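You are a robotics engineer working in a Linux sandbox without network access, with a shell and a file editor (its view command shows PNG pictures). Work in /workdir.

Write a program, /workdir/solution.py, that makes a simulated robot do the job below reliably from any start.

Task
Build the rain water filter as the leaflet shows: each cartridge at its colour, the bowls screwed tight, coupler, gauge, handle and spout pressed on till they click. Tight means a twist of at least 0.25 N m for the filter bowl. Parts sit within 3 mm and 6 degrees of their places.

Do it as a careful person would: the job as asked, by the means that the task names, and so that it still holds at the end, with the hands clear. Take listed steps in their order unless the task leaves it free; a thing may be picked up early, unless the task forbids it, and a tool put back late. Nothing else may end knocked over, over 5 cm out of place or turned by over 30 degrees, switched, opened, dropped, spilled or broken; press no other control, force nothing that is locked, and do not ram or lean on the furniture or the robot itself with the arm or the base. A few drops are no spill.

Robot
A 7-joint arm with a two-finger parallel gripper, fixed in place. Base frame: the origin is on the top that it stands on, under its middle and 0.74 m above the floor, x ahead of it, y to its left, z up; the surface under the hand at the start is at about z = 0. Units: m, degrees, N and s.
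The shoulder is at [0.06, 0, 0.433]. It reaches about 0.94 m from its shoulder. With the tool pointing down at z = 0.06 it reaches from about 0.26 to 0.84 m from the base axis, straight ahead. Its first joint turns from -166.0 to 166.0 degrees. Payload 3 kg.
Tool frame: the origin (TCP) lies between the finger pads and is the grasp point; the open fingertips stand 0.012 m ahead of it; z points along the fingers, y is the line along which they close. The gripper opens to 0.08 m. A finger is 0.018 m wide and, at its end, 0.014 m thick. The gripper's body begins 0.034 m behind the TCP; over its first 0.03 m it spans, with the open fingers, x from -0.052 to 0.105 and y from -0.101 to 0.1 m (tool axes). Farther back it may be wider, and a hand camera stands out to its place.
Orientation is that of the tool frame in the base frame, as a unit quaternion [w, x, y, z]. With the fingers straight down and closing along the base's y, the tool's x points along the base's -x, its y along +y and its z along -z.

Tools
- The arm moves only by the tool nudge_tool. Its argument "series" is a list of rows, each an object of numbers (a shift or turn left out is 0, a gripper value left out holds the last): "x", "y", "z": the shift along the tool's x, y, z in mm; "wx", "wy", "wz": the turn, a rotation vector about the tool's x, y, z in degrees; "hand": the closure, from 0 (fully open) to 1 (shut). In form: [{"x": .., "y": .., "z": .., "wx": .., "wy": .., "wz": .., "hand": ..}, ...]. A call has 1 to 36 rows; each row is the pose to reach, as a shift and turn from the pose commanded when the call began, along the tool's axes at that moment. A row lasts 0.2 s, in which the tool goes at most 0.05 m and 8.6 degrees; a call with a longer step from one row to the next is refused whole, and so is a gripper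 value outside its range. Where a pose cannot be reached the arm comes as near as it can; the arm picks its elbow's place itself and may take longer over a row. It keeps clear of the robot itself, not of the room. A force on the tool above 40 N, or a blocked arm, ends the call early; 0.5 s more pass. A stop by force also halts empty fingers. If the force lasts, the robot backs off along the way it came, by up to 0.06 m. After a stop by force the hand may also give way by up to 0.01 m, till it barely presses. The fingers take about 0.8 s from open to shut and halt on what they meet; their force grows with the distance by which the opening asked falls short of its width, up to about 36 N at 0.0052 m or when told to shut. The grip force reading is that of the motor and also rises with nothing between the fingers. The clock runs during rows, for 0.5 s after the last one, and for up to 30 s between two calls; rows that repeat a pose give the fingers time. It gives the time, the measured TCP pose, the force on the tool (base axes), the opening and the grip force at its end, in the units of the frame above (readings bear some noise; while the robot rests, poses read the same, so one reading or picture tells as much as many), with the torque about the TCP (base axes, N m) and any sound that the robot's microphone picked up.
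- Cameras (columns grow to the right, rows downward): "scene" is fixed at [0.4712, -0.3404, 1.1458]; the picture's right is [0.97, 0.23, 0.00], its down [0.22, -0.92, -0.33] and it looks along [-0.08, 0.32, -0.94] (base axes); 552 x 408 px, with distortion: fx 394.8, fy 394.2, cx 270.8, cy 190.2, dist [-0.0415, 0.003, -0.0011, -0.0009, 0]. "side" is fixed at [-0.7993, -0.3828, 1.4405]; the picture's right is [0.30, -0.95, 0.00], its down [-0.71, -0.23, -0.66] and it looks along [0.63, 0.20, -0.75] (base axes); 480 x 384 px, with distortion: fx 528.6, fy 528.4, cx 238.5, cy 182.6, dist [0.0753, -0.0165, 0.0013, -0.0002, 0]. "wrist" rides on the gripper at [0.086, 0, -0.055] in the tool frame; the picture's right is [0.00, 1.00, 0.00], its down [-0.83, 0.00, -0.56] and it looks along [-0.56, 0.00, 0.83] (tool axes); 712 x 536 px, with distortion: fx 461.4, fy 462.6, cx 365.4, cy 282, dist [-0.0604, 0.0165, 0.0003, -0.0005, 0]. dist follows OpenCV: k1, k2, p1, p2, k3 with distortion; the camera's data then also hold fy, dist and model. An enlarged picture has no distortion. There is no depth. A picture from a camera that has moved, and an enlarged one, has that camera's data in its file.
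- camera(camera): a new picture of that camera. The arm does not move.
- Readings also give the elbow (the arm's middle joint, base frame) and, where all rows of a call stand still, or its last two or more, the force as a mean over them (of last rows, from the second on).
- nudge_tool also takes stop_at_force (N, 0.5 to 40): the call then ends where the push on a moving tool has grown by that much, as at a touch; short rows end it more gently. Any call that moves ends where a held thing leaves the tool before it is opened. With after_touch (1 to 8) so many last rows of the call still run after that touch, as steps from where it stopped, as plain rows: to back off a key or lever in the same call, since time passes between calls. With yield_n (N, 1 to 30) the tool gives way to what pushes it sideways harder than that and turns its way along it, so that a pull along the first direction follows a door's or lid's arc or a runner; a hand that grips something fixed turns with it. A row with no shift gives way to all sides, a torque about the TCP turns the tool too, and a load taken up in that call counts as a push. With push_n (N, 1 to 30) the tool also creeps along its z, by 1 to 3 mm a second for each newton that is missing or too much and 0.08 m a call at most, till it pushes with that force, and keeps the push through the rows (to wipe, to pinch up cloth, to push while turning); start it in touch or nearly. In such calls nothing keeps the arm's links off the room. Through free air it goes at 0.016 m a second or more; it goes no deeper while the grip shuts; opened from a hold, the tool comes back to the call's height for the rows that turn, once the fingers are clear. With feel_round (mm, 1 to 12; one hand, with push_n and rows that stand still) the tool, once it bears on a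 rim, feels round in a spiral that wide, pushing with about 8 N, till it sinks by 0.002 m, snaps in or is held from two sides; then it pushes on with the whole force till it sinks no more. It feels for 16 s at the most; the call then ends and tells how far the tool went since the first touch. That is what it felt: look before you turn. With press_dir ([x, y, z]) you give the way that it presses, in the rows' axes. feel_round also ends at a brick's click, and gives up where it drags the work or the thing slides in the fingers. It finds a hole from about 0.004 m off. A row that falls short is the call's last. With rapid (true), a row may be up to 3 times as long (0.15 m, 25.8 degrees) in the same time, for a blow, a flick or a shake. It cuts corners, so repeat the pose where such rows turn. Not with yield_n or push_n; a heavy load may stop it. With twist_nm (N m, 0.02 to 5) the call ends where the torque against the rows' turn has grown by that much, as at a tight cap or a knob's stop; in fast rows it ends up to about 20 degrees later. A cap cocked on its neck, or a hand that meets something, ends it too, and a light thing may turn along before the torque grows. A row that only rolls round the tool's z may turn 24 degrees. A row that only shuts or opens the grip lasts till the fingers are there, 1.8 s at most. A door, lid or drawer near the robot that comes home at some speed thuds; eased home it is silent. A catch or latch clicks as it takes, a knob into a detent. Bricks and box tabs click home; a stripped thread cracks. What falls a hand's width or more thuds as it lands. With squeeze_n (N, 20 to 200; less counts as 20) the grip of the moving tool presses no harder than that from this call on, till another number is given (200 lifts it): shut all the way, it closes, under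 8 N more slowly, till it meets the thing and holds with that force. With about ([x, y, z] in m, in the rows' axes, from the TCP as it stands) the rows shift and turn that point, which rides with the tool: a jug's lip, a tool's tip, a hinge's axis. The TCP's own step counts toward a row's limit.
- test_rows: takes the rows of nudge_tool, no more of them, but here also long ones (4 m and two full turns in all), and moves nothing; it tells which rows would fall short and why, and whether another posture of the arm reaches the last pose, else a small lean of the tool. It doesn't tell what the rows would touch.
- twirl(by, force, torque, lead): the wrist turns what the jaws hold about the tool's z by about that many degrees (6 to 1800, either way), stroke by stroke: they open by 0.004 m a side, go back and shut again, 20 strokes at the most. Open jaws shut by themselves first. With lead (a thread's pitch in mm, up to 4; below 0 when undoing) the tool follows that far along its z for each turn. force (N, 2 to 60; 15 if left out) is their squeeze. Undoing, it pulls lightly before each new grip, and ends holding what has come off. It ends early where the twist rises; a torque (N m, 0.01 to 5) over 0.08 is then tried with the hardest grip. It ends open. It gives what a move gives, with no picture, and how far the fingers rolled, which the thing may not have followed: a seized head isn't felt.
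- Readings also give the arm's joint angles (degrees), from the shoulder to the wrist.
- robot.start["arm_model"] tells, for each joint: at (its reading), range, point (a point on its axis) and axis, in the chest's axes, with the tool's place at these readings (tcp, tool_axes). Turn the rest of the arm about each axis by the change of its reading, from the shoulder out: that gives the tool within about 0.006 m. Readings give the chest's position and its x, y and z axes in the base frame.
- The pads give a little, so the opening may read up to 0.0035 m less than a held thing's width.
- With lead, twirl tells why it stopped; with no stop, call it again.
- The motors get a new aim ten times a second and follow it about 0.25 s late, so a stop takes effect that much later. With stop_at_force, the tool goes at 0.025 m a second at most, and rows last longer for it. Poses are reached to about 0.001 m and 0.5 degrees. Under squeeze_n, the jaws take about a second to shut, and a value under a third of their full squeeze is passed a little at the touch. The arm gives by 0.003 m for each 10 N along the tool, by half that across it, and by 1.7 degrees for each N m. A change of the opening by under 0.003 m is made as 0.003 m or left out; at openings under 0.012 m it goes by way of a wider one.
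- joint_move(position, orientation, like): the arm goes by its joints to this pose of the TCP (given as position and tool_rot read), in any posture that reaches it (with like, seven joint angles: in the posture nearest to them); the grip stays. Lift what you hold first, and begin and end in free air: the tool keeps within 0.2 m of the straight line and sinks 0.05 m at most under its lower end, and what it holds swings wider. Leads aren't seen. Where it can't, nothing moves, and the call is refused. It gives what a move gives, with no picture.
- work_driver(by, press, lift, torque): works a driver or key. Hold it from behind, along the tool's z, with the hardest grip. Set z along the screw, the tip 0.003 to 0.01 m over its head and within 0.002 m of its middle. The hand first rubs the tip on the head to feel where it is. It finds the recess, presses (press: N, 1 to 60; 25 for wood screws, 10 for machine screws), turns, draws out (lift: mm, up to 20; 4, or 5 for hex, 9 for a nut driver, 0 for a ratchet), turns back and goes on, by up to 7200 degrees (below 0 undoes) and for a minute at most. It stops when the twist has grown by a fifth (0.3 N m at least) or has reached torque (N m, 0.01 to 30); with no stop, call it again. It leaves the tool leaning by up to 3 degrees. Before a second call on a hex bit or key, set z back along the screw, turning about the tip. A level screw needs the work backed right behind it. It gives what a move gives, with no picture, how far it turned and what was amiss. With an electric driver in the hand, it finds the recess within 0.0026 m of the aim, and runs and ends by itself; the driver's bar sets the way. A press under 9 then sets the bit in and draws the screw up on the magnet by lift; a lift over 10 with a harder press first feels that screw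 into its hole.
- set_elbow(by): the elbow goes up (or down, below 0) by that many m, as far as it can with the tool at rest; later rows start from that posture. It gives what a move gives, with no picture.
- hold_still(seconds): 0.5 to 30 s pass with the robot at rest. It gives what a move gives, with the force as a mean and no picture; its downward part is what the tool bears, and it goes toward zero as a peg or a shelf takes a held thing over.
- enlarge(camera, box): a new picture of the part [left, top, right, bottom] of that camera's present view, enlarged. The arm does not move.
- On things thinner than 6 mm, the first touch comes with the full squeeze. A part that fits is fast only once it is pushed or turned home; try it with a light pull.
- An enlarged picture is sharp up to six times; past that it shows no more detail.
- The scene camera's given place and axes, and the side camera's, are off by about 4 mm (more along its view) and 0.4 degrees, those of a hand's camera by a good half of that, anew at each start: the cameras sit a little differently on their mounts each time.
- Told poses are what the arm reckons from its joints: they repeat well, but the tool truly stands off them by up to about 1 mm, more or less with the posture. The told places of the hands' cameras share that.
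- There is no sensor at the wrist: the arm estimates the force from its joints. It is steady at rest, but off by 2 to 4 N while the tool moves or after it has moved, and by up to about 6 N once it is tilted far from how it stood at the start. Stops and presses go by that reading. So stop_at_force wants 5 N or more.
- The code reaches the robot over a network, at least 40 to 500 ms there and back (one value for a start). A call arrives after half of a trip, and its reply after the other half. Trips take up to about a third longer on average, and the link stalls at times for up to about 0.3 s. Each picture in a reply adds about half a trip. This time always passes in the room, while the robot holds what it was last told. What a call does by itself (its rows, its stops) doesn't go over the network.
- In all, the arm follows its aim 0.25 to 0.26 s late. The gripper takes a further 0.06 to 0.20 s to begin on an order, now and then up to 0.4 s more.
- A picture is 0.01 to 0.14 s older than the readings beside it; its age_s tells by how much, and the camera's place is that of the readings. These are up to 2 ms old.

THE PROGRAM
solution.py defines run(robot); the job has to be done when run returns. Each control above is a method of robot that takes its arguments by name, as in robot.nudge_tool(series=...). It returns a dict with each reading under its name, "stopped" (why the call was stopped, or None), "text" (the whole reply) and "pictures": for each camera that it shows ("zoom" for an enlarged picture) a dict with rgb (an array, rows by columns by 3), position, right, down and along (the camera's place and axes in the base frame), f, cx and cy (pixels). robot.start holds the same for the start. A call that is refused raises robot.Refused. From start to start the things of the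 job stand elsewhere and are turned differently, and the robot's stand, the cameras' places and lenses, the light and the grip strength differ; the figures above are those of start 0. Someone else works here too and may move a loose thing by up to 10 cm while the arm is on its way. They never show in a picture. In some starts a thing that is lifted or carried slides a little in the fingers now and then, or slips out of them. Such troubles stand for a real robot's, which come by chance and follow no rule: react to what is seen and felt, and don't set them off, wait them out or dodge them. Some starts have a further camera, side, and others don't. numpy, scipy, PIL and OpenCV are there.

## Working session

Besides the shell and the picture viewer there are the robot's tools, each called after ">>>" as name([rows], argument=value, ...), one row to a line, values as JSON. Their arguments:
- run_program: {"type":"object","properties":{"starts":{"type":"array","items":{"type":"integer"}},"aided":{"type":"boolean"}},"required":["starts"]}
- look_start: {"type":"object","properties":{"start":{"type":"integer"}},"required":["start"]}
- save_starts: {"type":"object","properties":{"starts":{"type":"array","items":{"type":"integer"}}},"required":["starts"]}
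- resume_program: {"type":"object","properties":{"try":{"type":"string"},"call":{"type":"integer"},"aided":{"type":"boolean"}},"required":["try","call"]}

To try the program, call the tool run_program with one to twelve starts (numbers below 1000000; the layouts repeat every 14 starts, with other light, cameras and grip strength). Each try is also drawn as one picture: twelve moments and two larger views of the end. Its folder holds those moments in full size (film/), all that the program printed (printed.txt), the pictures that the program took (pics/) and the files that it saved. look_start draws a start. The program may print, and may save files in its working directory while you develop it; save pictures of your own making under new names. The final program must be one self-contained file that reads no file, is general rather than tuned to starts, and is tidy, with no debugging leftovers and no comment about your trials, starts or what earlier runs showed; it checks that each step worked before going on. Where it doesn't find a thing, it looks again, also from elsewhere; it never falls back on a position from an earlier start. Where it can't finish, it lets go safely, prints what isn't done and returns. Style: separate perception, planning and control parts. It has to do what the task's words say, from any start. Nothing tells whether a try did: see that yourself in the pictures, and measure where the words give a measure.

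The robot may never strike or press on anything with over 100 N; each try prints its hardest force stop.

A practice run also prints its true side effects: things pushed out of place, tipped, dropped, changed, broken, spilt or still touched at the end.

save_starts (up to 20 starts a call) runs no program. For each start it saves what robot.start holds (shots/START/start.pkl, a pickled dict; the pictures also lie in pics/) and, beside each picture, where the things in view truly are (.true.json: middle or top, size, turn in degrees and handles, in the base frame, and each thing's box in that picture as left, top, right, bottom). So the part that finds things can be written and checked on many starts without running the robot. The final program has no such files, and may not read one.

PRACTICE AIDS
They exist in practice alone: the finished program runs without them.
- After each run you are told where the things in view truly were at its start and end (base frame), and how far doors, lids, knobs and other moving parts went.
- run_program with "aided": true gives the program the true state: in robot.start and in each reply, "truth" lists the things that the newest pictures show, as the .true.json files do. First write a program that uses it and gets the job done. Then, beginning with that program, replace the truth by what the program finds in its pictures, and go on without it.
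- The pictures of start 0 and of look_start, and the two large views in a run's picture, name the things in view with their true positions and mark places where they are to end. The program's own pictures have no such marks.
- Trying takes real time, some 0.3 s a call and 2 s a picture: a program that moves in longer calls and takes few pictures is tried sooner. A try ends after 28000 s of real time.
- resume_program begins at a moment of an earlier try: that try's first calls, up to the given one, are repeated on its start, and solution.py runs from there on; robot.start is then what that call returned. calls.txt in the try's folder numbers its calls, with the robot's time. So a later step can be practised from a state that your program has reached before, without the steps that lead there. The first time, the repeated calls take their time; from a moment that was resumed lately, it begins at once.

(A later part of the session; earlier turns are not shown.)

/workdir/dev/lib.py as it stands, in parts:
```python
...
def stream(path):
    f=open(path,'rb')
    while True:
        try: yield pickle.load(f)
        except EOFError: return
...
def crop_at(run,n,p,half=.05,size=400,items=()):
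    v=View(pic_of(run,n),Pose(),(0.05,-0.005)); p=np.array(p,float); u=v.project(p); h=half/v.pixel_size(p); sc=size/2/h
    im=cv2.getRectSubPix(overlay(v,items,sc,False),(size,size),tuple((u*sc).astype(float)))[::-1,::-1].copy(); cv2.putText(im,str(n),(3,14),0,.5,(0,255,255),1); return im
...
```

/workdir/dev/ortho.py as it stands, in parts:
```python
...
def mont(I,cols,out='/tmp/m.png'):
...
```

>>> resume_program(try="046_start105", call=280)

```text
start 105: the program ran to its end; ended at 6412 s after 3521 calls; force stops 0; side effects: none; picture: runs/047_start105/film.png
truly, at the start (base frame, m): bowl seal middle [0.349, 0.141, 0.018], turned -95.0 degrees; mesh cartridge middle [0.287, 0.466, 0.045], turned 130.0 degrees; cartridge plug middle [0.414, -0.208, 0.014], turned -113.0 degrees; bowl seal middle [0.34, 0.046, 0.018], turned -95.0 degrees; sediment cartridge middle [0.211, 0.435, 0.045], turned -147.0 degrees; cartridge plug middle [0.247, -0.123, 0.014], turned 128.0 degrees; bowl seal middle [0.331, -0.049, 0.018], turned -95.0 degrees; carbon cartridge middle [0.076, 0.329, 0.045], turned 131.0 degrees; cartridge plug middle [0.368, -0.322, 0.014], turned 23.0 degrees; filter bowl middle [0.041, 0.484, 0.029], turned -150.0 degrees; filter bowl middle [0.211, 0.583, 0.029], turned 49.0 degrees; filter bowl middle [0.439, 0.414, 0.065], turned -102.0 degrees; hose coupler middle [0.232, -0.246, 0.062], turned -111.0 degrees; pressure gauge middle [0.152, -0.283, 0.028], turned -111.0 degrees; tap handle middle [0.13, -0.341, 0.041], turned -111.0 degrees; swan neck spout middle [0.177, -0.39, 0.085], turned -21.0 degrees
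truly, at the end (base frame, m): bowl seal middle [0.208, 0.116, 0.055], turned -15.0 degrees; mesh cartridge middle [0.287, 0.466, 0.045], turned 130.0 degrees; cartridge plug middle [0.414, -0.208, 0.014], turned -113.0 degrees; bowl seal middle [0.217, 0.019, 0.054], turned -150.0 degrees; sediment cartridge middle [0.211, 0.435, 0.045], turned -147.0 degrees; cartridge plug middle [0.321, -0.461, 0.014], turned -67.0 degrees; bowl seal middle [0.001, -0.471, 0.002], turned -144.0 degrees; carbon cartridge middle [0.076, 0.329, 0.045], turned 131.0 degrees; cartridge plug middle [0.368, -0.322, 0.014], turned 23.0 degrees; inlet strainer middle [0.254, -0.31, 0.014], turned -175.0 degrees; filter bowl middle [0.041, 0.484, 0.029], turned -150.0 degrees; filter bowl middle [0.211, 0.583, 0.029], turned 49.0 degrees; filter bowl middle [0.439, 0.414, 0.065], turned -102.0 degrees; hose coupler middle [0.232, -0.246, 0.062], turned -111.0 degrees; pressure gauge middle [0.152, -0.283, 0.028], turned -111.0 degrees; tap handle middle [0.13, -0.341, 0.041], turned -111.0 degrees
seal 2: it has slipped out of the fingers
seal 2: it has slipped out of the fingers
seal 2: it does not get down to the boss
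seal 2: it has slipped out of the fingers
seal 2: it is not to be found
seal 1: it is not to be found
seal 1: it is not to be found
seal 1: it is not to be found
seal 1: it is not to be found
seal 1: it is not to be found
seal 3: it has slipped out of the fingers
seal 3: it has slipped out of the fingers
seal 3: it has slipped out of the fingers
seal 3: the hand cannot get at the seal
seal 3: the hand cannot get at the seal
seal 2: it has slipped out of the fingers
seal 2: the hand cannot get at the seal
seal 2: it has slipped out of the fingers
seal 2: the hand cannot get at the seal
seal 2: the hand cannot get at the seal
seal 1: the hand cannot get at the seal
seal 1: the hand cannot get at the seal
seal 1: the hand cannot get at the seal
seal 1: the hand cannot get at the seal
seal 1: the hand cannot get at the seal
seal 3: the hand cannot get at the seal
seal 3: the hand cannot get at the seal
Not done: seal 1, seal 2, seal 3, cartridge 1, cartridge 2, cartridge 3, plug 1, plug 2, plug 3, bowl 1, bowl 2, bowl 3, strainer, coupler, gauge, spout, handle
```

```bash
cd /workdir && grep -v "refused\|correction\|find_parts" runs/047_start105/log.txt | cut -c1-170 | head -120; cat /tmp/t4_a.txt | tail -20
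```

```text
 281    1 ===== seal 2 [114 MB]
 285    8 enter cost 3.0 tilt 21 w 59 pitch 0 p [219. 118.  58.] q [  15.   21.    1.  151. -157.  -27. -173.]
 286   12 find_again seal [218.4 119.5  52.8] d [1.9 0.7 1.5] tilt 14
 288   17 find_again seal [218.5 119.5  53.4] d [ 0.  -0.1  0.6] tilt 14
 291   22 shut gap 57.5 force 40.7
 293   27 nudge_tool STOP stopped in row 2: the held thing left the tool; the commanded pose is  None F [0.0, -1.1, 1.4] p [0.2198, 0.1198, 0.0996]
 294   30 >> seal 2: it has slipped out of the fingers
 294   30 ===== seal 2 [393 MB]
 301   50 study seal [213. 115.  54.] doubt True shade 0.00
 303   57 find_again seal [214.  115.9  52.6] d [1.  0.  0.5] tilt 26
 303   57 study seal [214. 115.  55.] doubt False shade 0.00
 310   67 enter cost 3.5 tilt 12 w 59 pitch 30 p [213. 110.  61.] q [  52.   16.  -30.  156. -152.  -24.  107.]
 311   69 find_again seal [214.4 116.4  52. ] d [ 0.4  0.5 -0.6] tilt 24
 313   72 find_again seal [214.5 116.2  52. ] d [ 0.1 -0.2  0. ] tilt 26
 315   75 nudge_tool STOP stopped in row 6: the force on the tool changed by as much as was aske None F [-0.8, -1.0, 1.8] p [0.2137, 0.1102, 0.0616]
 317   78 shut gap 58.2 force 40.3
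 319   82 nudge_tool STOP stopped in row 1: the held thing left the tool; the commanded pose is  None F [1.2, -0.2, 2.1] p [0.2136, 0.1104, 0.0929]
 320   84 >> seal 2: it has slipped out of the fingers
 320   84 ===== seal 2 [518 MB]
 405  216 study plug [  -1. -470.   14.] doubt False shade 0.00
 456  299 enter cost 1.3 tilt 0 w 5 pitch 0 p [350. -67.  28.] q [  81.   26.  -73.  165.   76.   25. -113.]
 457  300 find_again seal [331.5 -47.7  15.9] d [1.3 1.2 0.1] tilt 0
 459  305 find_again seal [331.6 -47.7  15.8] d [ 0.1 -0.  -0.1] tilt 0
 462  310 shut gap 4.6 force 41.3
 471  337 enter cost 1.6 tilt 0 w 5 pitch 0 p [214. 147.  70.] q [ 24.  11.  29. 159. 153. -12.  79.]
 472  339 fit_held seal 0.71 d [ 0.5 -0.5 -0.2] [-0.   0.1 -0. ]
 474  345 fit_held seal 0.70 d [-0.4  0.2  0.4] [-0.1 -0.2  0. ]
 476  354 nudge_tool STOP stopped in row 22: the force on the tool changed by as much as was ask None F [-0.9, -0.4, 0.6] p [0.2144, 0.1459, 0.078]
 476  354 >> seal 2: it does not get down to the boss
 477  360 ===== seal 2 [518 MB]
 489  382 enter cost 0.0 tilt 0 w 5 pitch 0 p [  -0. -497.   13.] q [-96.  22.  -1. 137.   0.  21. -97.]
 490  384 fit_held seal 0.73 d [ 0.5 -0.1 -0.1] [-0.3  0.6 -0. ]
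 492  394 fit_held seal 0.76 d [ 0.5 -0.1  0.1] [ 0.2  0.1 -0.1]
 494  398 nudge_tool STOP stopped in row 7: the force on the tool changed by as much as was aske None F [1.5, -2.1, 3.3] p [0.0005, -0.4978, 0.0253]
 498  407 study seal [  -0. -471.    2.] doubt True shade 0.00
 498  407 study plug [  -0. -466.   14.] doubt True shade 0.00
 502  415 find_again seal [  -0.1 -471.1    0.1] d [ 0.1 -0.2  0.1] tilt 0
 502  415 study seal [  -0. -471.    2.] doubt False shade 0.00
 502  416 find_again plug [   0.2 -466.6    0.2] d [ 0.3 -0.6 -0.1] tilt 0
 502  416 study plug [   0. -467.   14.] doubt False shade 0.00
 517  440 study seal [213. 119.  55.] doubt True shade 0.00
 520  446 find_again seal [211.  114.2  51.6] d [-2.2 -5.1 -1. ] tilt 12
 520  446 study seal [211. 114.  54.] doubt False shade 0.00
 527  455 enter cost 3.5 tilt 7 w 59 pitch 15 p [204. 113.  59.] q [  10.    8.    9.  164. -155.  -12.  -13.]
 528  456 find_again seal [211.3 117.8  52.6] d [0.3 3.5 1. ] tilt 13
 530  460 find_again seal [211.5 117.7  53. ] d [ 0.2 -0.1  0.4] tilt 13
 533  465 shut gap 58.2 force 40.8
 535  469 nudge_tool STOP stopped in row 2: the held thing left the tool; the commanded pose is  None F [-0.3, -0.5, 1.1] p [0.2046, 0.116, 0.0984]
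 536  472 >> seal 2: it has slipped out of the fingers
 536  472 ===== seal 2 [518 MB]
 606  590 study bowl [437. 415.  65.] doubt True shade 0.00
 608  596 find_again bowl [438.5 412.8   0.6] d [ 1.6 -2.6  0.6] tilt 0
 608  596 study bowl [438. 413.  66.] doubt False shade 0.00
 642  640 study plug [   1. -466.   14.] doubt True shade 0.00
 645  647 find_again plug [  -0.2 -466.5    0.2] d [ -0.9  -0.5 -27.7] tilt 0
 645  647 study plug [  -0. -467.   14.] doubt False shade 0.00
 654  662 study cartridge [202. 457.  19.] doubt True shade 0.17
 657  668 find_again cartridge None
 659  672 study cartridge [211. 435.  45.] doubt True shade 0.21
 661  677 find_again cartridge [211.4 435.   -0.2] d [ 0.6  0.  -0.2] tilt 0
 661  677 study cartridge [211. 435.  45.] doubt False shade 0.50
 682  709 study bowl [212. 584.  30.] doubt True shade 0.00
 684  713 find_again bowl [170.6 534.4  30.1] d [ 1.8 -0.7  0.7] tilt 90
 684  713 study bowl [213. 584.  30.] doubt False shade 0.00
 697  732 >> seal 2: it is not to be found
 697  732 ===== seal 1 [683 MB]
 714  755 study plug [   1. -466.   14.] doubt True shade 0.00
 714  756 study seal [  -1. -470.    2.] doubt True shade 0.00
 717  764 find_again plug [  -0.1 -466.5    0.3] d [ -1.   -0.5 -27.6] tilt 0
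 717  764 study plug [  -0. -466.   14.] doubt False shade 0.00
 717  764 find_again seal [  -0.1 -470.7   -0.1] d [ 0.9 -0.3 -0.1] tilt 0
 717  764 study seal [  -0. -471.    2.] doubt False shade 0.00
 726  782 study cartridge [191. 416.  19.] doubt True shade 0.09
 729  789 find_again cartridge None
 731  793 study cartridge [211. 435.  45.] doubt True shade 0.22
 733  799 find_again cartridge [211.1 434.9  -0.3] d [ 0.5 -0.3 -0.3] tilt 0
 733  799 study cartridge [211. 435.  45.] doubt False shade 0.49
 754  834 study bowl [208. 580.  30.] doubt True shade 0.00
 756  840 find_again bowl [170.1 534.5  30.1] d [-80.9 -94.5   0.8] tilt 90
 756  840 study bowl [212. 584.  30.] doubt False shade 0.00
 787  883 study plug [   1. -466.   14.] doubt True shade 0.00
 787  884 study seal [  -1. -471.    2.] doubt True shade 0.00
 790  893 find_again plug [  -3.5 -468.2   27.9] d [-4.  -2.1 -0. ] tilt 180
 790  893 study plug [  -3. -468.   14.] doubt False shade 0.00
 790  893 find_again seal [  -0.4 -470.9   -0.2] d [ 0.7 -0.3 -0.2] tilt 0
 790  893 study seal [  -0. -471.    2.] doubt False shade 0.00
 796  903 study seal [194.  46.  69.] doubt True shade 0.00
 799  908 find_again seal None
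 801  912 study cartridge [216. 423.  45.] doubt True shade 0.09
 804  918 find_again cartridge [211.2 434.7  -0.2] d [-4.6 11.3  0. ] tilt 0
 804  918 study cartridge [211. 435.  45.] doubt False shade 0.18
 806  923 study bowl [209. 580.  29.] doubt True shade 0.00
 808  930 find_again bowl [252.1 630.4  29.8] d [0.8 1.5 0.4] tilt 90
 808  930 study bowl [209. 582.  30.] doubt False shade 0.00
 843  984 >> seal 1: it is not to be found
 843  984 ===== seal 1 [683 MB]
 861 1005 study plug [  -1. -466.   14.] doubt True shade 0.00
 861 1007 study seal [  -1. -470.    2.] doubt True shade 0.00
 865 1015 find_again plug [  -0.4 -466.8    0.3] d [ 0.8 -1.   0.1] tilt 0
 865 1015 study plug [  -0. -467.   14.] doubt False shade 0.00
 865 1015 find_again seal [  -0.5 -471.    -0.1] d [ 0.4 -1.  -0.1] tilt 0
 865 1015 study seal [  -0. -471.    2.] doubt False shade 0.00
 876 1036 study cartridge [211. 434.  45.] doubt True shade 0.27
 878 1042 find_again cartridge [211.3 434.7  -0.2] d [ 0.2  0.3 -0.2] tilt 0
 878 1042 study cartridge [211. 435.  45.] doubt False shade 0.22
 899 1074 study bowl [211. 584.  30.] doubt True shade 0.00
 901 1079 find_again bowl [170.2 534.4  30.1] d [ 1.9 -1.   1. ] tilt 90
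 901 1079 study bowl [212. 584.  30.] doubt False shade 0.00
 931 1123 study plug [  -1. -466.   14.] doubt True shade 0.00
 931 1125 study seal [  -1. -470.    2.] doubt True shade 0.00
 934 1133 find_again plug [  -0.2 -466.6    0.3] d [ 1.  -0.7  0.1] tilt 0
 934 1133 study plug [  -0. -467.   14.] doubt False shade 0.00
 934 1133 find_again seal [  -0.3 -470.8   -0.1] d [ 0.8 -0.6 -0.2] tilt 0
 934 1133 study seal [  -0. -471.    2.] doubt False shade 0.00
 945 1156 study cartridge [211. 435.  45.] doubt True shade 0.24
 947 1163 find_again cartridge [211.1 435.1  -0.3] d [ 0.   0.6 -0.3] tilt 0
 947 1163 study cartridge [211. 435.  45.] doubt False shade 0.15
 968 1197 study bowl [211. 584.  30.] doubt True shade 0.00
 970 1201 find_again bowl [170.  534.7  30. ] d [ 1.7 -0.8  0.6] tilt 90
 970 1201 study bowl [212. 584.  30.] doubt False shade 0.00
0  rake(172,25)w155.3(60)>[83. 87.][2s] sea:0.1+0.4(0) sea:0.1+0.6(15) sea:1.5+0.9(30) car:0.0 car:0.4(15>15) car:1.4(30>30) plu:2.1 plu:0.7(15>15) plu:1.4(30>30) bow:0.2+1.5(0)/150 bow:3.0(0>90)+2.1(0)/150 bow:4.2(33>60)+4.3(0)/105 str:1.0(15>15) cou:1.5(30>30) gau:4.4(15>15){3}{3}:0.5{3} spo:4.3(60>60)[34s]{3} han:3.6(45>45) 77s
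2  rake(141,-165)w292.1(45)>[98.  8.][3s] sea:1.8+0.8(30) sea:2.7{3}{3}+2.0(0) sea:2.8+2.5(15) car:0.7(30>30) car:1.6(45>45) car:2.3(45>45){4} plu:1.3(30>30){4} plu:3.0(45>45) plu:2.8(45>45) bow:2.4(15>75)+3.7(30)/105 bow:2.8(30>60)+7.3(15)/45 bow:2.4(15>75)+7.7(15)/45 str:0.7{3} cou:1.3(30>30){3}{3} gau:3.7(15>15){4}{3} spo:3.8(45>45){3}{5} han:3.4(45>45){4} 66s
3  sea:1.5+0.8(30) sea:2.3+1.9(0) sea:3.7{3}{4}+2.5(15) car:1.1(30>30){3}{3} car:1.9(45>45) car:2.7(45>45){3} plu:3.2(30>30){3} plu:2.1(45>45) plu:2.6(45>45) bow:1.0(30>30)+3.9(0)/105 bow:3.4(30>60)+7.1(15)/45 bow:2.5(15>75)+7.6(15)/45 str:1.5(30>30){3} cou:1.2(15>15){3}{3} gau:3.9(15>15){5}{4} spo:4.0(45>45){3} han:3.6(45>45){3} 66s
5  sea:0.1+0.5(0) sea:0.2+0.6(15) sea:1.7+1.2(30) car:0.2 car:0.4(15>15) car:1.2(30>30) plu:2.6 plu:0.9(15>15) plu:2.3(30>30) bow:2.3(15>75)+1.5(0)/150 bow:0.7(15>15)+2.2(0)/150 bow:3.7(15>90){5}+4.2(0)/105 str:1.7(15>15){3} cou:1.5(30>30){3} gau:1.7{3}:0.5{3} spo:4.1(60>60){3} han:3.6(45>45) 46s
9  sea:2.0+0.8(30) sea:2.2{3}{3}+1.9(15) sea:4.2{3}{3}+2.4(15) car:1.0(30>30){3} car:2.0(45>45) car:2.2(60>60){3} plu:4.7(14>30){3} plu:2.8(45>45) plu:2.5(45>45) bow:2.1(15>75)+3.9(30)/105 bow:2.8(45>45)+7.3(15)/45 bow:2.4(30>60)+7.7(15)/45 str:1.7(15>15){5} cou:1.1(15>15){4}{4} gau:3.5(15>15){5}{4} spo:3.6(45>45){4}{3} han:3.9(45>45){4} 55s
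10  sea:0.3+0.5(0) sea:0.1+0.4(0) sea:0.1+0.5(0) car:0.0 car:0.1 car:0.4{3} plu:0.6 plu:3.0(11>30) plu:0.3 bow:2.7(30>60)+1.3(0)/150 bow:1.2:2.9(45>45)+1.4(0)/150 bow:2.1(45>45)+1.5(0)/150 str:2.1(15>15) cou:1.3(30>30) gau:2.7(45>45):0.5{3} spo:2.8(30>30) han:3.2(45>45) 21s
```

View /workdir/runs/047_start105/film.png

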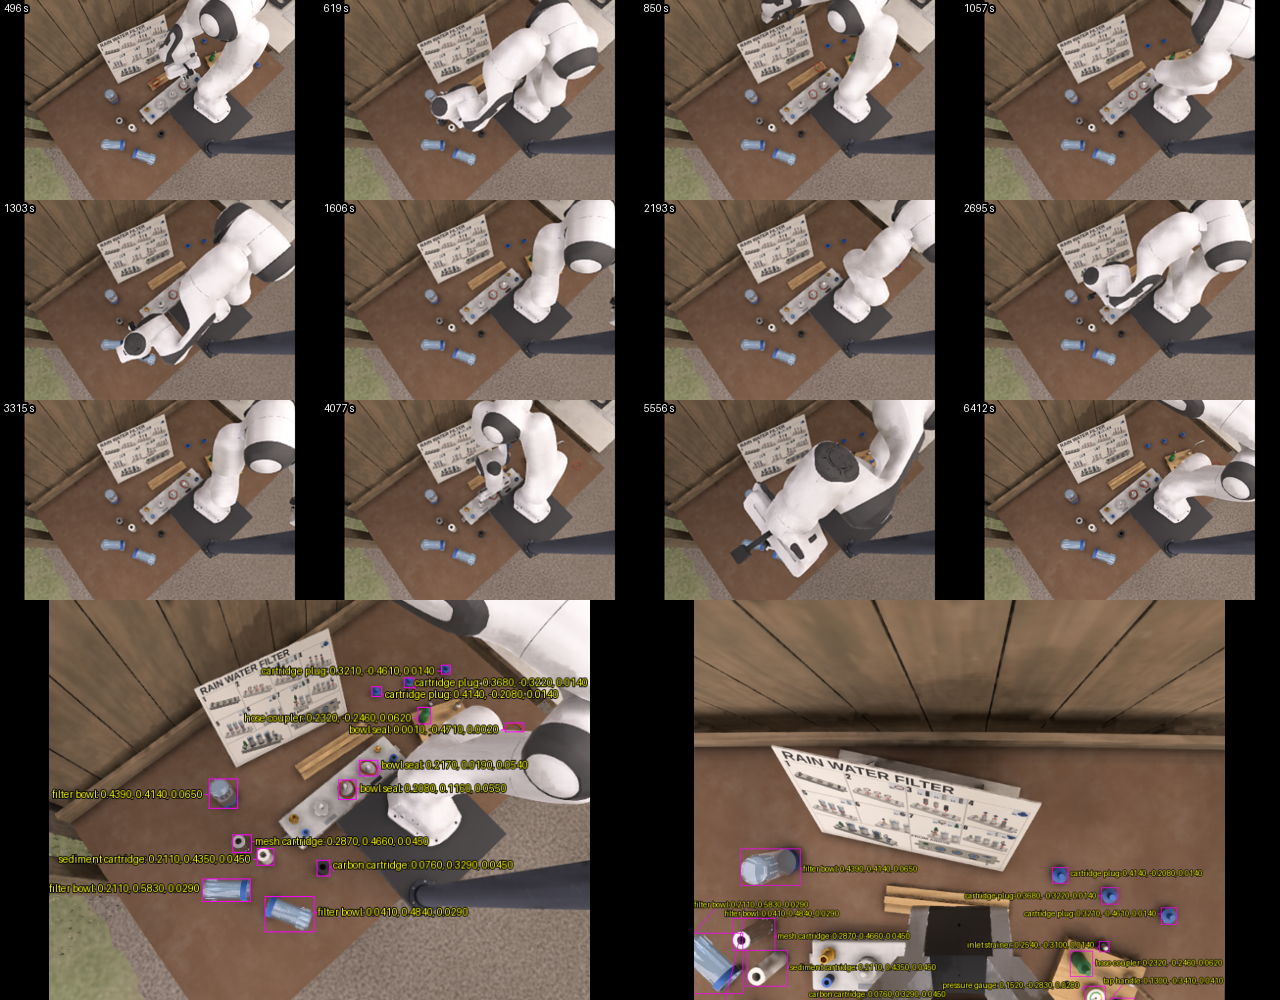

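```bash
cd /workdir && cat dev/lib.py | cut -c1-220 | head -70; grep -n "SEAL\|BOSS" src/c_kit.py src/h_plan.py | cut -c1-190
```

```text
import pickle,glob,time,json,sys
for _f in sorted(glob.glob('/workdir/src/*.py'))+['/workdir/dev/ortho.py']: exec(compile(open(_f).read(),_f,'exec'))
np.set_printoptions(suppress=True,linewidth=200,precision=4)
def undistorted(p):
    if 'dist' not in p or not np.any(p['dist']): return p
    K=np.array([[p['f'],0,p['cx']],[0,p.get('fy',p['f']),p['cy']],[0,0,1]]); q=dict(p); q['rgb']=cv2.undistort(p['rgb'],K,np.array(p['dist'],float)); q.pop('dist'); return q
def truth_of(i):
    T={}
    for f in glob.glob(f'/workdir/shots/{i}/pics/*.true.json'):
        for t in json.load(open(f))['things']: T[(t['name'],tuple(t['centre']))]=t
    return list(T.values())
PAL=np.array([(200,200,200),(255,220,150),(255,60,0),(0,200,0),(0,0,255),(0,220,255),(60,140,200),(30,40,70)],float)
def paint_pic(v): return (np.einsum('khw,kc->hwc',v.paints/255.,PAL)).astype(np.uint8)
def sweep_of(i):
    d=glob.glob(f'/workdir/runs/0[12][09]_start{14+i}/calls.pkl')[0]; C=pickle.load(open(d,'rb')); out=[]; last=None
    for n,kw,r in C:
        if n=='enlarge':
            if kw['camera']=='wrist': out.append((r['pictures']['zoom'],last))
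        else: last=r
    return out
def sweep_views(i,**kw): return [View(p,hand=[(fingers(80),Pose.of_reading(r)),(HAND_BODY,Pose.of_reading(r))][:1],**kw) for p,r in sweep_of(i)]
HAND_BODY=None
KINDS={k.name:k for k in globals().copy().values() if isinstance(k,Kind)}
def furn(i):
    cast,tab,T=pickle.load(open('/tmp/furn.pkl','rb'))[i]
    return sweep_views(i,cast=cast),tab,[Thing(KINDS[n],Pose(p,R)) for n,p,R in T]
def furn2(i):
    cast,tab,T,m=pickle.load(open('/tmp/furn2.pkl','rb'))[i]
    return sweep_views(i,cast=cast,mount=Pose(*m)),tab,[Thing(KINDS[n],Pose(p,R)) for n,p,R in T]
def crops(V,p,half=.08,size=260,items=(),n=3):
    out=[]
    for v in sorted(V,key=lambda v:np.linalg.norm(v.project(p)-v.size/2)):
        u=v.project(p)
        if not v.contains(u) or not v.visible(p[None])[0]: continue
        h=half/v.pixel_size(p); sc=size/2/h; im=overlay(v,items,sc,False)
        out.append(cv2.getRectSubPix(im,(size,size),tuple((u*sc).astype(float)))[::-1,::-1])
    return out[:n]
def scene_of(i):
    tab,T=pickle.load(open(f'/workdir/dev/scene{i}.pkl','rb')); S=Scene(); S.table=tab if np.linalg.norm(tab[1]-tab[0])>1 else np.roll(tab,1,0); S.things=[Thing(KINDS[n],Pose(p,R),n in('stand','manifold')) for n,p,R in T
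TNAMES={'seal':'bowl seal','cartridge':'cartridge','plug':'plug','strainer':'strainer','bowl':'filter bowl','coupler':'coupler','gauge':'gauge','handle':'handle','spout':'spout'}
def true_scene(i):
    S=scene_of(i); TR=truth_of(i); old=S.things[5:]; S.things=S.things[:5]
    for k in PARTS:
        for t in [x for x in TR if x['name'].endswith(TNAMES[k.name])]:
            c=np.array(t['centre']); R=turn(Z,t['yaw'])
            if t['tilt']>5:
                o=min([x for x in old if x.kind is k],key=lambda x:np.linalg.norm(x.centre-c)); a=o.pose.axis*(1 if abs(angle_between(o.pose.axis,Z)-t['tilt'])<10 else -1)
                rest=min(k.rests,key=lambda r:abs(angle_between(r.axis,Z)-t['tilt'])); P=Pose(R=turn(Z,bearing(a)))@rest; P=P.shifted((c-P(k.shape.centre))*[1,1,0])
            else: P=Pose([c[0],c[1],t['foot_top_z'][0]],R)
            if k is not SPOUT: S.things.append(Thing(k,P)); S.things[-1].name=t['name']
        if len(S.of(k))<PARTS[k] and k is not SPOUT: S.things+=[x for x in old if x.kind is k]
    for t in S.things[:5]: t.pose.p[2]=0
    g=S.of(GAUGE)[0].pose; H=Pose([*g.p[:2],0],g.R); S.of(HOLDER)[0].pose=H; S.things.append(Thing(SPOUT,H@Pose([.062,.062,.007])))
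    return S
def seats_of(M):
    out=[(SEAL,M@Pose([x,0,.04])) for x in BOSS_X]+[(CARTRIDGE,M@Pose([x,0,.058])) for x in BOSS_X]+[(PLUG,M@Pose([x,0,.138])) for x in BOSS_X]+[(BOWL,M@Pose([x,0,.045])) for x in BOSS_X]
    return out+[(STRAINER,M@Pose([*INLET,.062])),(COUPLER,M@Pose([*INLET,.05])),(GAUGE,M@Pose([*GAUGE_PORT,.042],turn(Z,180))),(SPOUT,M@Pose([*SPOUT_PORT,.044],turn(Z,90))),(HANDLE,M@Pose([*TAP_STEM,.052]))]
def stream(path):
    f=open(path,'rb')
    while True:
        try: yield pickle.load(f)
        except EOFError: return
def pic_of(run,n):
    for m,name,kw,r in stream(f'/workdir/runs/{run}/calls.pkl'):
        if m==n:
            z=dict(r['pictures']['zoom']); z['rgb']=cv2.imdecode(np.frombuffer(z['rgb'],np.uint8),-1); return z
def crop_at(run,n,p,half=.05,size=400,items=()):
    v=View(pic_of(run,n),Pose(),(0.05,-0.005)); p=np.array(p,float); u=v.project(p); h=half/v.pixel_size(p); sc=size/2/h
    im=cv2.getRectSubPix(overlay(v,items,sc,False),(size,size),tuple((u*sc).astype(float)))[::-1,::-1].copy(); cv2.putText(im,str(n),(3,14),0,.5,(0,255,255),1); return im
def state_at(run,n):
src/c_kit.py:82:BOSS_X = (0.095, 0.0, -0.095)
src/c_kit.py:91:BOSSES = [Lathe([(0, 40), (24, 40), (24, 56), (23, 58), (7.4, 58), (7.4, 72), (5.8, 76), (0, 76)],
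src/c_kit.py:92:                at=at_mm((x, 0)), smooth=(1, 2)) for x in BOSS_X]
src/c_kit.py:93:LABELS = [Block((1000 * x - 22, 37, 39.9), (1000 * x + 22, 50, 40.1)) for x in BOSS_X]
src/c_kit.py:99:    *BOSSES, *LABELS, INLET_PIPE, GAUGE_SOCKET, SPOUT_SOCKET, BLADE,
src/c_kit.py:105:SEAL = Kind("seal", Shape(tube(25.1, 29.7, 0, 4.5, RED)), RED, [(0, 0), (0, 90)], reversible=True,
src/c_kit.py:138:PARTS = {BOWL: 3, SEAL: 3, COUPLER: 1, PLUG: 3, CARTRIDGE: 3, GAUGE: 1, HANDLE: 1, SPOUT: 1, STRAINER: 1}
src/c_kit.py:213:    return [Seat(f"{kind.name} {number}", kind, (x, 0), *heights, **more) for number, x in enumerate(BOSS_X, 1)]
src/c_kit.py:216:SEAL_SEATS, CARTRIDGE_SEATS = on_bosses(SEAL, 40, 58, 58), on_bosses(CARTRIDGE, 58, 76, pushes=(12.0, 30.0))
src/c_kit.py:220:    SEAL_SEATS, CARTRIDGE_SEATS, PLUG_SEATS, BOWL_SEATS, [STRAINER_SEAT],
src/h_plan.py:90:SEAL_GRASPS = [Grasp(tips_at(np.array([0.003 * np.sign(pitch), side * 0.027, 0]), pitch), 0.0046, abs(pitch) / 15,
src/h_plan.py:93:SEAL_GRASPS += [Grasp(Pose((0.0274, 0, 0.00225), R).ahead(-0.004), 0.0045, 1.0 + abs(swing) / 100, inserts=False)
src/h_plan.py:96:SEAL_GRASPS += [Grasp(tips_at(-0.005 * Z, pitch), 0.0594, 2.5 + abs(pitch) / 30, opening=0.07, slack=0.022)
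src/h_plan.py:98:SEAL_PRESSES = [Grasp(tips_at(0.0045 * Z, pitch), 0.052, opening=0.052, slack=0.022, carries=False)
src/h_plan.py:141:    if kind is SEAL:
src/h_plan.py:142:        return SEAL_GRASPS
src/h_plan.py:446:        along = [twin for twin in SEAL.alike(pose) if abs(twin.R[:, 1] @ tilt) > max(0.8 * np.linalg.norm(tilt), 0.08)]
src/h_plan.py:447:        return (along and self.reach(SEAL_PRESSES, along)) or self.reach(SEAL_PRESSES, SEAL.alike(pose))
```

```bash
cd /workdir && cat > /tmp/a.py <<'E'
exec(open('/workdir/dev/lib.py').read())
ims=[]
for run,ns in (('046_start105',(289,291,293,295,297)),):
    for m,name,kw,r in stream(f'/workdir/runs/{run}/calls.pkl'):
        if name=='enlarge' and m>=286:
            ims.append(crop_at(run,m,(0.216,0.119,0.06),half=.07,size=400))
mont(ims,4) if True else 0
E
python /tmp/a.py; sed -n 70,100p dev/lib.py | cut -c1-250; grep -n "def mont" -A6 dev/ortho.py; sed -n 60,175p src/h_plan.py
```

```text
def state_at(run,n):
    import io
    NAMED={k.name:k for k in list(globals().values()) if isinstance(k,Kind)}; NAMED.update({"seat "+s.name:s for st in LEAFLET for s in st}); NAMED.update({k:v for k,v in globals().items() if isinstance(v,type)})
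    class U(pickle.Unpickler):
        def persistent_load(s,k): return NAMED[k]
    p=f'/workdir/runs/{run}/state_{n:04d}.pkl'
    b=next((b for m,b in stream(f'/workdir/runs/{run}/looks.pkl') if m==n),None) or open(p,'rb').read()
    st=U(io.BytesIO(b)).load(); st['scene'].__dict__.setdefault('refuted',[]); return st
def view_at(run,n,st=None):
    st=st or state_at(run,n); last=None
    for m,name,kw,r in stream(f'/workdir/runs/{run}/calls.pkl'):
        if 'joint angles' in r: last=r
        if m==n: break
    z=dict(r['pictures']['zoom']); z['rgb']=cv2.imdecode(np.frombuffer(z['rgb'],np.uint8),-1)
    v=View(z,st['mount'],st['cast'],[(fingers(round(1000*last['finger_gap'])),Pose.of_reading(last))]); v.tool=Pose.of_reading(last); v.n=n; return v
def looks_of(run): return [m for m,b in stream(f'/workdir/runs/{run}/looks.pkl')]
def vcrop(v,p,half=.05,size=330,items=(),occ=()):
    p=np.array(p,float); u=v.project(p); h=half/v.pixel_size(p); sc=size/2/h
    im=cv2.getRectSubPix(overlay(v,items,sc,False,occ),(size,size),tuple((u*sc).astype(float)))[::-1,::-1].copy(); cv2.putText(im,str(getattr(v,'n','')),(3,14),0,.5,(0,255,255),1); return im
def show(run,ns,kind,half=.06,size=380,cols=4,pt=None):
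    ims=[]; V={}; last=None
    for m,name,kw,r in stream(f'/workdir/runs/{run}/calls.pkl'):
        if 'joint angles' in r: last=r
        if m in ns: V[m]=(r,last)
    for n in ns:
        st=state_at(run,n); r,last=V[n]; z=dict(r['pictures']['zoom']); z['rgb']=cv2.imdecode(np.frombuffer(z['rgb'],np.uint8),-1)
        v=View(z,st['mount'],st['cast'],[(fingers(round(1000*last['finger_gap'])),Pose.of_reading(last))]); v.n=n; tool=Pose.of_reading(last)
        if half is None: im=cv2.resize(overlay(v,[t.body for t in st['scene'].things if t.kind is kind],1,False),(size,size*536//712))[::-1,::-1].copy(); cv2.putText(im,str(n),(3,14),0,.5,(0,255,255),1); ims.append(im); continue
        T=st['scene'].of(kind); g=st['held'] if st['held'] is not None and st['held'].kind is kind else min(T,key=lambda t:np.linalg.norm((t.centre-tool.p)[:2]))
        ims.append(vcrop(v,g.centre if pt is None else pt,half=half,size=size,items=[g.body]))
    mont(ims,cols)
16:def mont(I,cols,out='/tmp/m.png'):
17-    rows=[I[i:i+cols] for i in range(0,len(I),cols)]
18-    H=[max(i.shape[0] for i in r) for r in rows]; W=max(sum(i.shape[1]+3 for i in r) for r in rows)
19-    M=np.zeros((sum(H)+3*len(H),W,3),np.uint8); y=0
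20-    for r,h in zip(rows,H):
21-        x=0
22-        for i in r: M[y:y+i.shape[0],x:x+i.shape[1]]=i; x+=i.shape[1]+3


class Grasp:
    """A way to hold or touch a part: the tool's pose in the part's frame, and the width between the fingers.

    The slack is how far the fingertips may reach below the tops of things that they are meant to touch at a seat.
    """

    def __init__(self, pose, width, cost=0.0, opening=None, slack=0.0, carries=True, inserts=True):
        self.pose, self.width, self.cost, self.slack, self.carries = pose, width, cost, slack, carries
        self.opening = min(round(0.008 + 1.1 * width, 3), JAW_RANGE) if opening is None else opening
        self.pitch = angle_between(pose.axis, -Z)
        self.inserts = inserts and self.pitch < 91  # whether the fingers stay clear of the seat when the part goes home

    def moved_to(self, pose):
        return Grasp(pose, self.width, self.cost, self.opening, self.slack, inserts=self.inserts)

    def in_line_with(self, other, kind):
        """This grasp, in the frame of that twin of the part in which it is most like another."""
        return self.moved_to(kind.nearest(self.pose.inverse(), other.pose.inverse()).inverse())


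def tips_at(point, pitch):
    """The tool's pose, pitched from straight down, that has the lowest edge of its fingertips at a point."""
    R = turn(Y, 180 + pitch)
    return Pose(point - R @ (-0.009 * np.sign(pitch), 0, FINGER_TIP), R)


# A seal is taken by its wall, so that it stays round; by its faces if it stands on edge; across if it lies on a boss.
# It is pressed down by two fingers astride the boss.
SEAL_GRASPS = [Grasp(tips_at(np.array([0.003 * np.sign(pitch), side * 0.027, 0]), pitch), 0.0046, abs(pitch) / 15,
                     slack=0.022, inserts=abs(pitch) < 20)
               for side in (-1, 1) for pitch in (0, -15, 15, -30, 30, -45, 45)]
SEAL_GRASPS += [Grasp(Pose((0.0274, 0, 0.00225), R).ahead(-0.004), 0.0045, 1.0 + abs(swing) / 100, inserts=False)
                for side in (-1, 1) for swing in range(-60, 61, 30)
                for R in [turn(Z, swing) @ np.column_stack([-side * Y, side * Z, -X])]]
SEAL_GRASPS += [Grasp(tips_at(-0.005 * Z, pitch), 0.0594, 2.5 + abs(pitch) / 30, opening=0.07, slack=0.022)
                for pitch in range(-45, 46, 15)]
SEAL_PRESSES = [Grasp(tips_at(0.0045 * Z, pitch), 0.052, opening=0.052, slack=0.022, carries=False)
                for pitch in range(-45, 46, 15)]
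BOWL_TURNS = [Grasp(Pose(0.113 * Z, turn(Y, 180 + pitch)), 0.0586, abs(pitch) / 20, opening=0.068, carries=False)
              for pitch in range(-45, 46, 15)]
PUSHES = [Grasp(tips_at(0 * Z, pitch), 0.0, opening=0.0, slack=0.0001, carries=False) for pitch in range(-60, 61, 15)]
PICK_SLACK = 0.003
BACK_OFF = 0.04  # how far the hand draws back from a part that it would catch on its way up
RAKE_ABOVE, RAKE_BELOW = 0.006, 0.012  # the coupler's mouth, from the top of a part, as it comes and as it draws
RAKE_PLAY = 0.004  # how far the part lags behind in the coupler's bore


def pinches(kind, start, end, width, R):
    """(cost, pose) for the tool axes R, with a grip's line between the pads and the hand clear of the part."""
    line = np.linspace(start, end, 15) / 1000
    length, found = np.linalg.norm(line[-1] - line[0]), []
    tips = fingers(round(width + 1.5)).points(0.003) @ R.T
    tips, hand = np.concatenate([tips, tips - 0.0012 * Z]), HAND.points(0.008) @ R.T
    for back in (0.0, 0.003, 0.006, 0.010):
        x, _, z = np.moveaxis((line - line[:, None]) @ R + back * Z, -1, 0)
        pinched = length * ((np.abs(x) < 0.008) & (z > -0.005) & (z < FINGER_TIP)).mean(1)
        costs = 1 - pinched / min(length, 0.016) + 20 * np.linalg.norm(line - line.mean(0), axis=1) + 25 * back
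        for index in np.argsort(costs)[:15 if length < 0.015 else 8]:
            pose = Pose(line[index], R).ahead(-back)
            if (pinched[index] >= min(0.006, 0.6 * length) and kind.shape.distance(tips + pose.p).min() > 0.0003
                    and kind.shape.distance(hand + pose.p).min() > 0.003):
                found.append((costs[index] + 4.0 * (kind is SPOUT and foot_hidden(kind, pose, width)), pose))
                break
    return found


def foot_hidden(kind, tool, width):
    """Whether the hand's camera would see next to nothing of the lower end of a part that is held from a pose."""
    points, normals, _ = kind.shape.surface(0.004)
    camera = tool @ CAMERA
    points = points[(points[:, 2] < 0.045) & (((camera.p - points) * normals).sum(1) > 0)]
    seen = (np.abs(unit(points - camera.p) @ camera.R[:, 1]) < 0.47) & ~kind.shape.hides(points, camera.p)
    back = tool.inverse()
    return (seen & ~fingers(round(width)).hides(back(points), back(camera.p))).sum() < 0.4 * len(points) - 1


@functools.cache
def grasps(kind):
    """The grasps of a part: its grips at every pitch at which the hand stays clear of it."""
    if kind is SEAL:
        return SEAL_GRASPS
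    found = []
    for (start, end, width, closings, grip_cost), pitch in itertools.product(GRIPS[kind], range(-165, 181, 15)):
        for closing in closings[:1 if kind.round else None]:
            for cost, pose in pinches(kind, start, end, width, turn(Z, closing) @ turn(Y, 180 + pitch)):
                too_low = pose(fingers(round(width)).corners)[:, 2].min() < kind.stem - 0.001
                poses = [Pose(R=turn(Z, other - closing)) @ pose for other in (closings if kind.round else [closing])]
                found += [Grasp(pose, width / 1000, grip_cost + cost, inserts=not too_low) for pose in poses]
    return found


def sag(kind):
    """How far a part may slide down in the fingers while it is carried."""
    return min(0.5 * kind.shape.size, 0.035)


def open_hand(gap):
    return np.concatenate([fingers(round(1000 * gap)).points(0.003), HAND.points(0.008)])


def catches(points, shape, pose):
    """Whether any of some points would meet a body on their way straight up."""
    corners = pose(shape.corners)
    low, high = corners.min(0) - 0.002, corners.max(0) + 0.002
    points = points[(points[:, :2] > low[:2]).all(1) & (points < high).all(1)]
    lifts = np.arange(0.004, high[2] - points[:, 2].min(initial=high[2]), 0.004)
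    return any(shape.distance(pose.inverse()(points + Z * lift)).min() < 0.0015 for lift in lifts)


def swivelled(kind, pose):
    """A pose, turned about its axis by the least that keeps the part off the arm's foot."""
    poses = (pose @ Pose(R=turn(Z, angle)) for angle in sorted(range(-45, 46, 5), key=abs))
    return next((other for other in poses
                 if np.linalg.norm(other(kind.shape.points(0.004)) - FOOT, axis=1).min() > FOOT_RADIUS + 0.007), pose)
```

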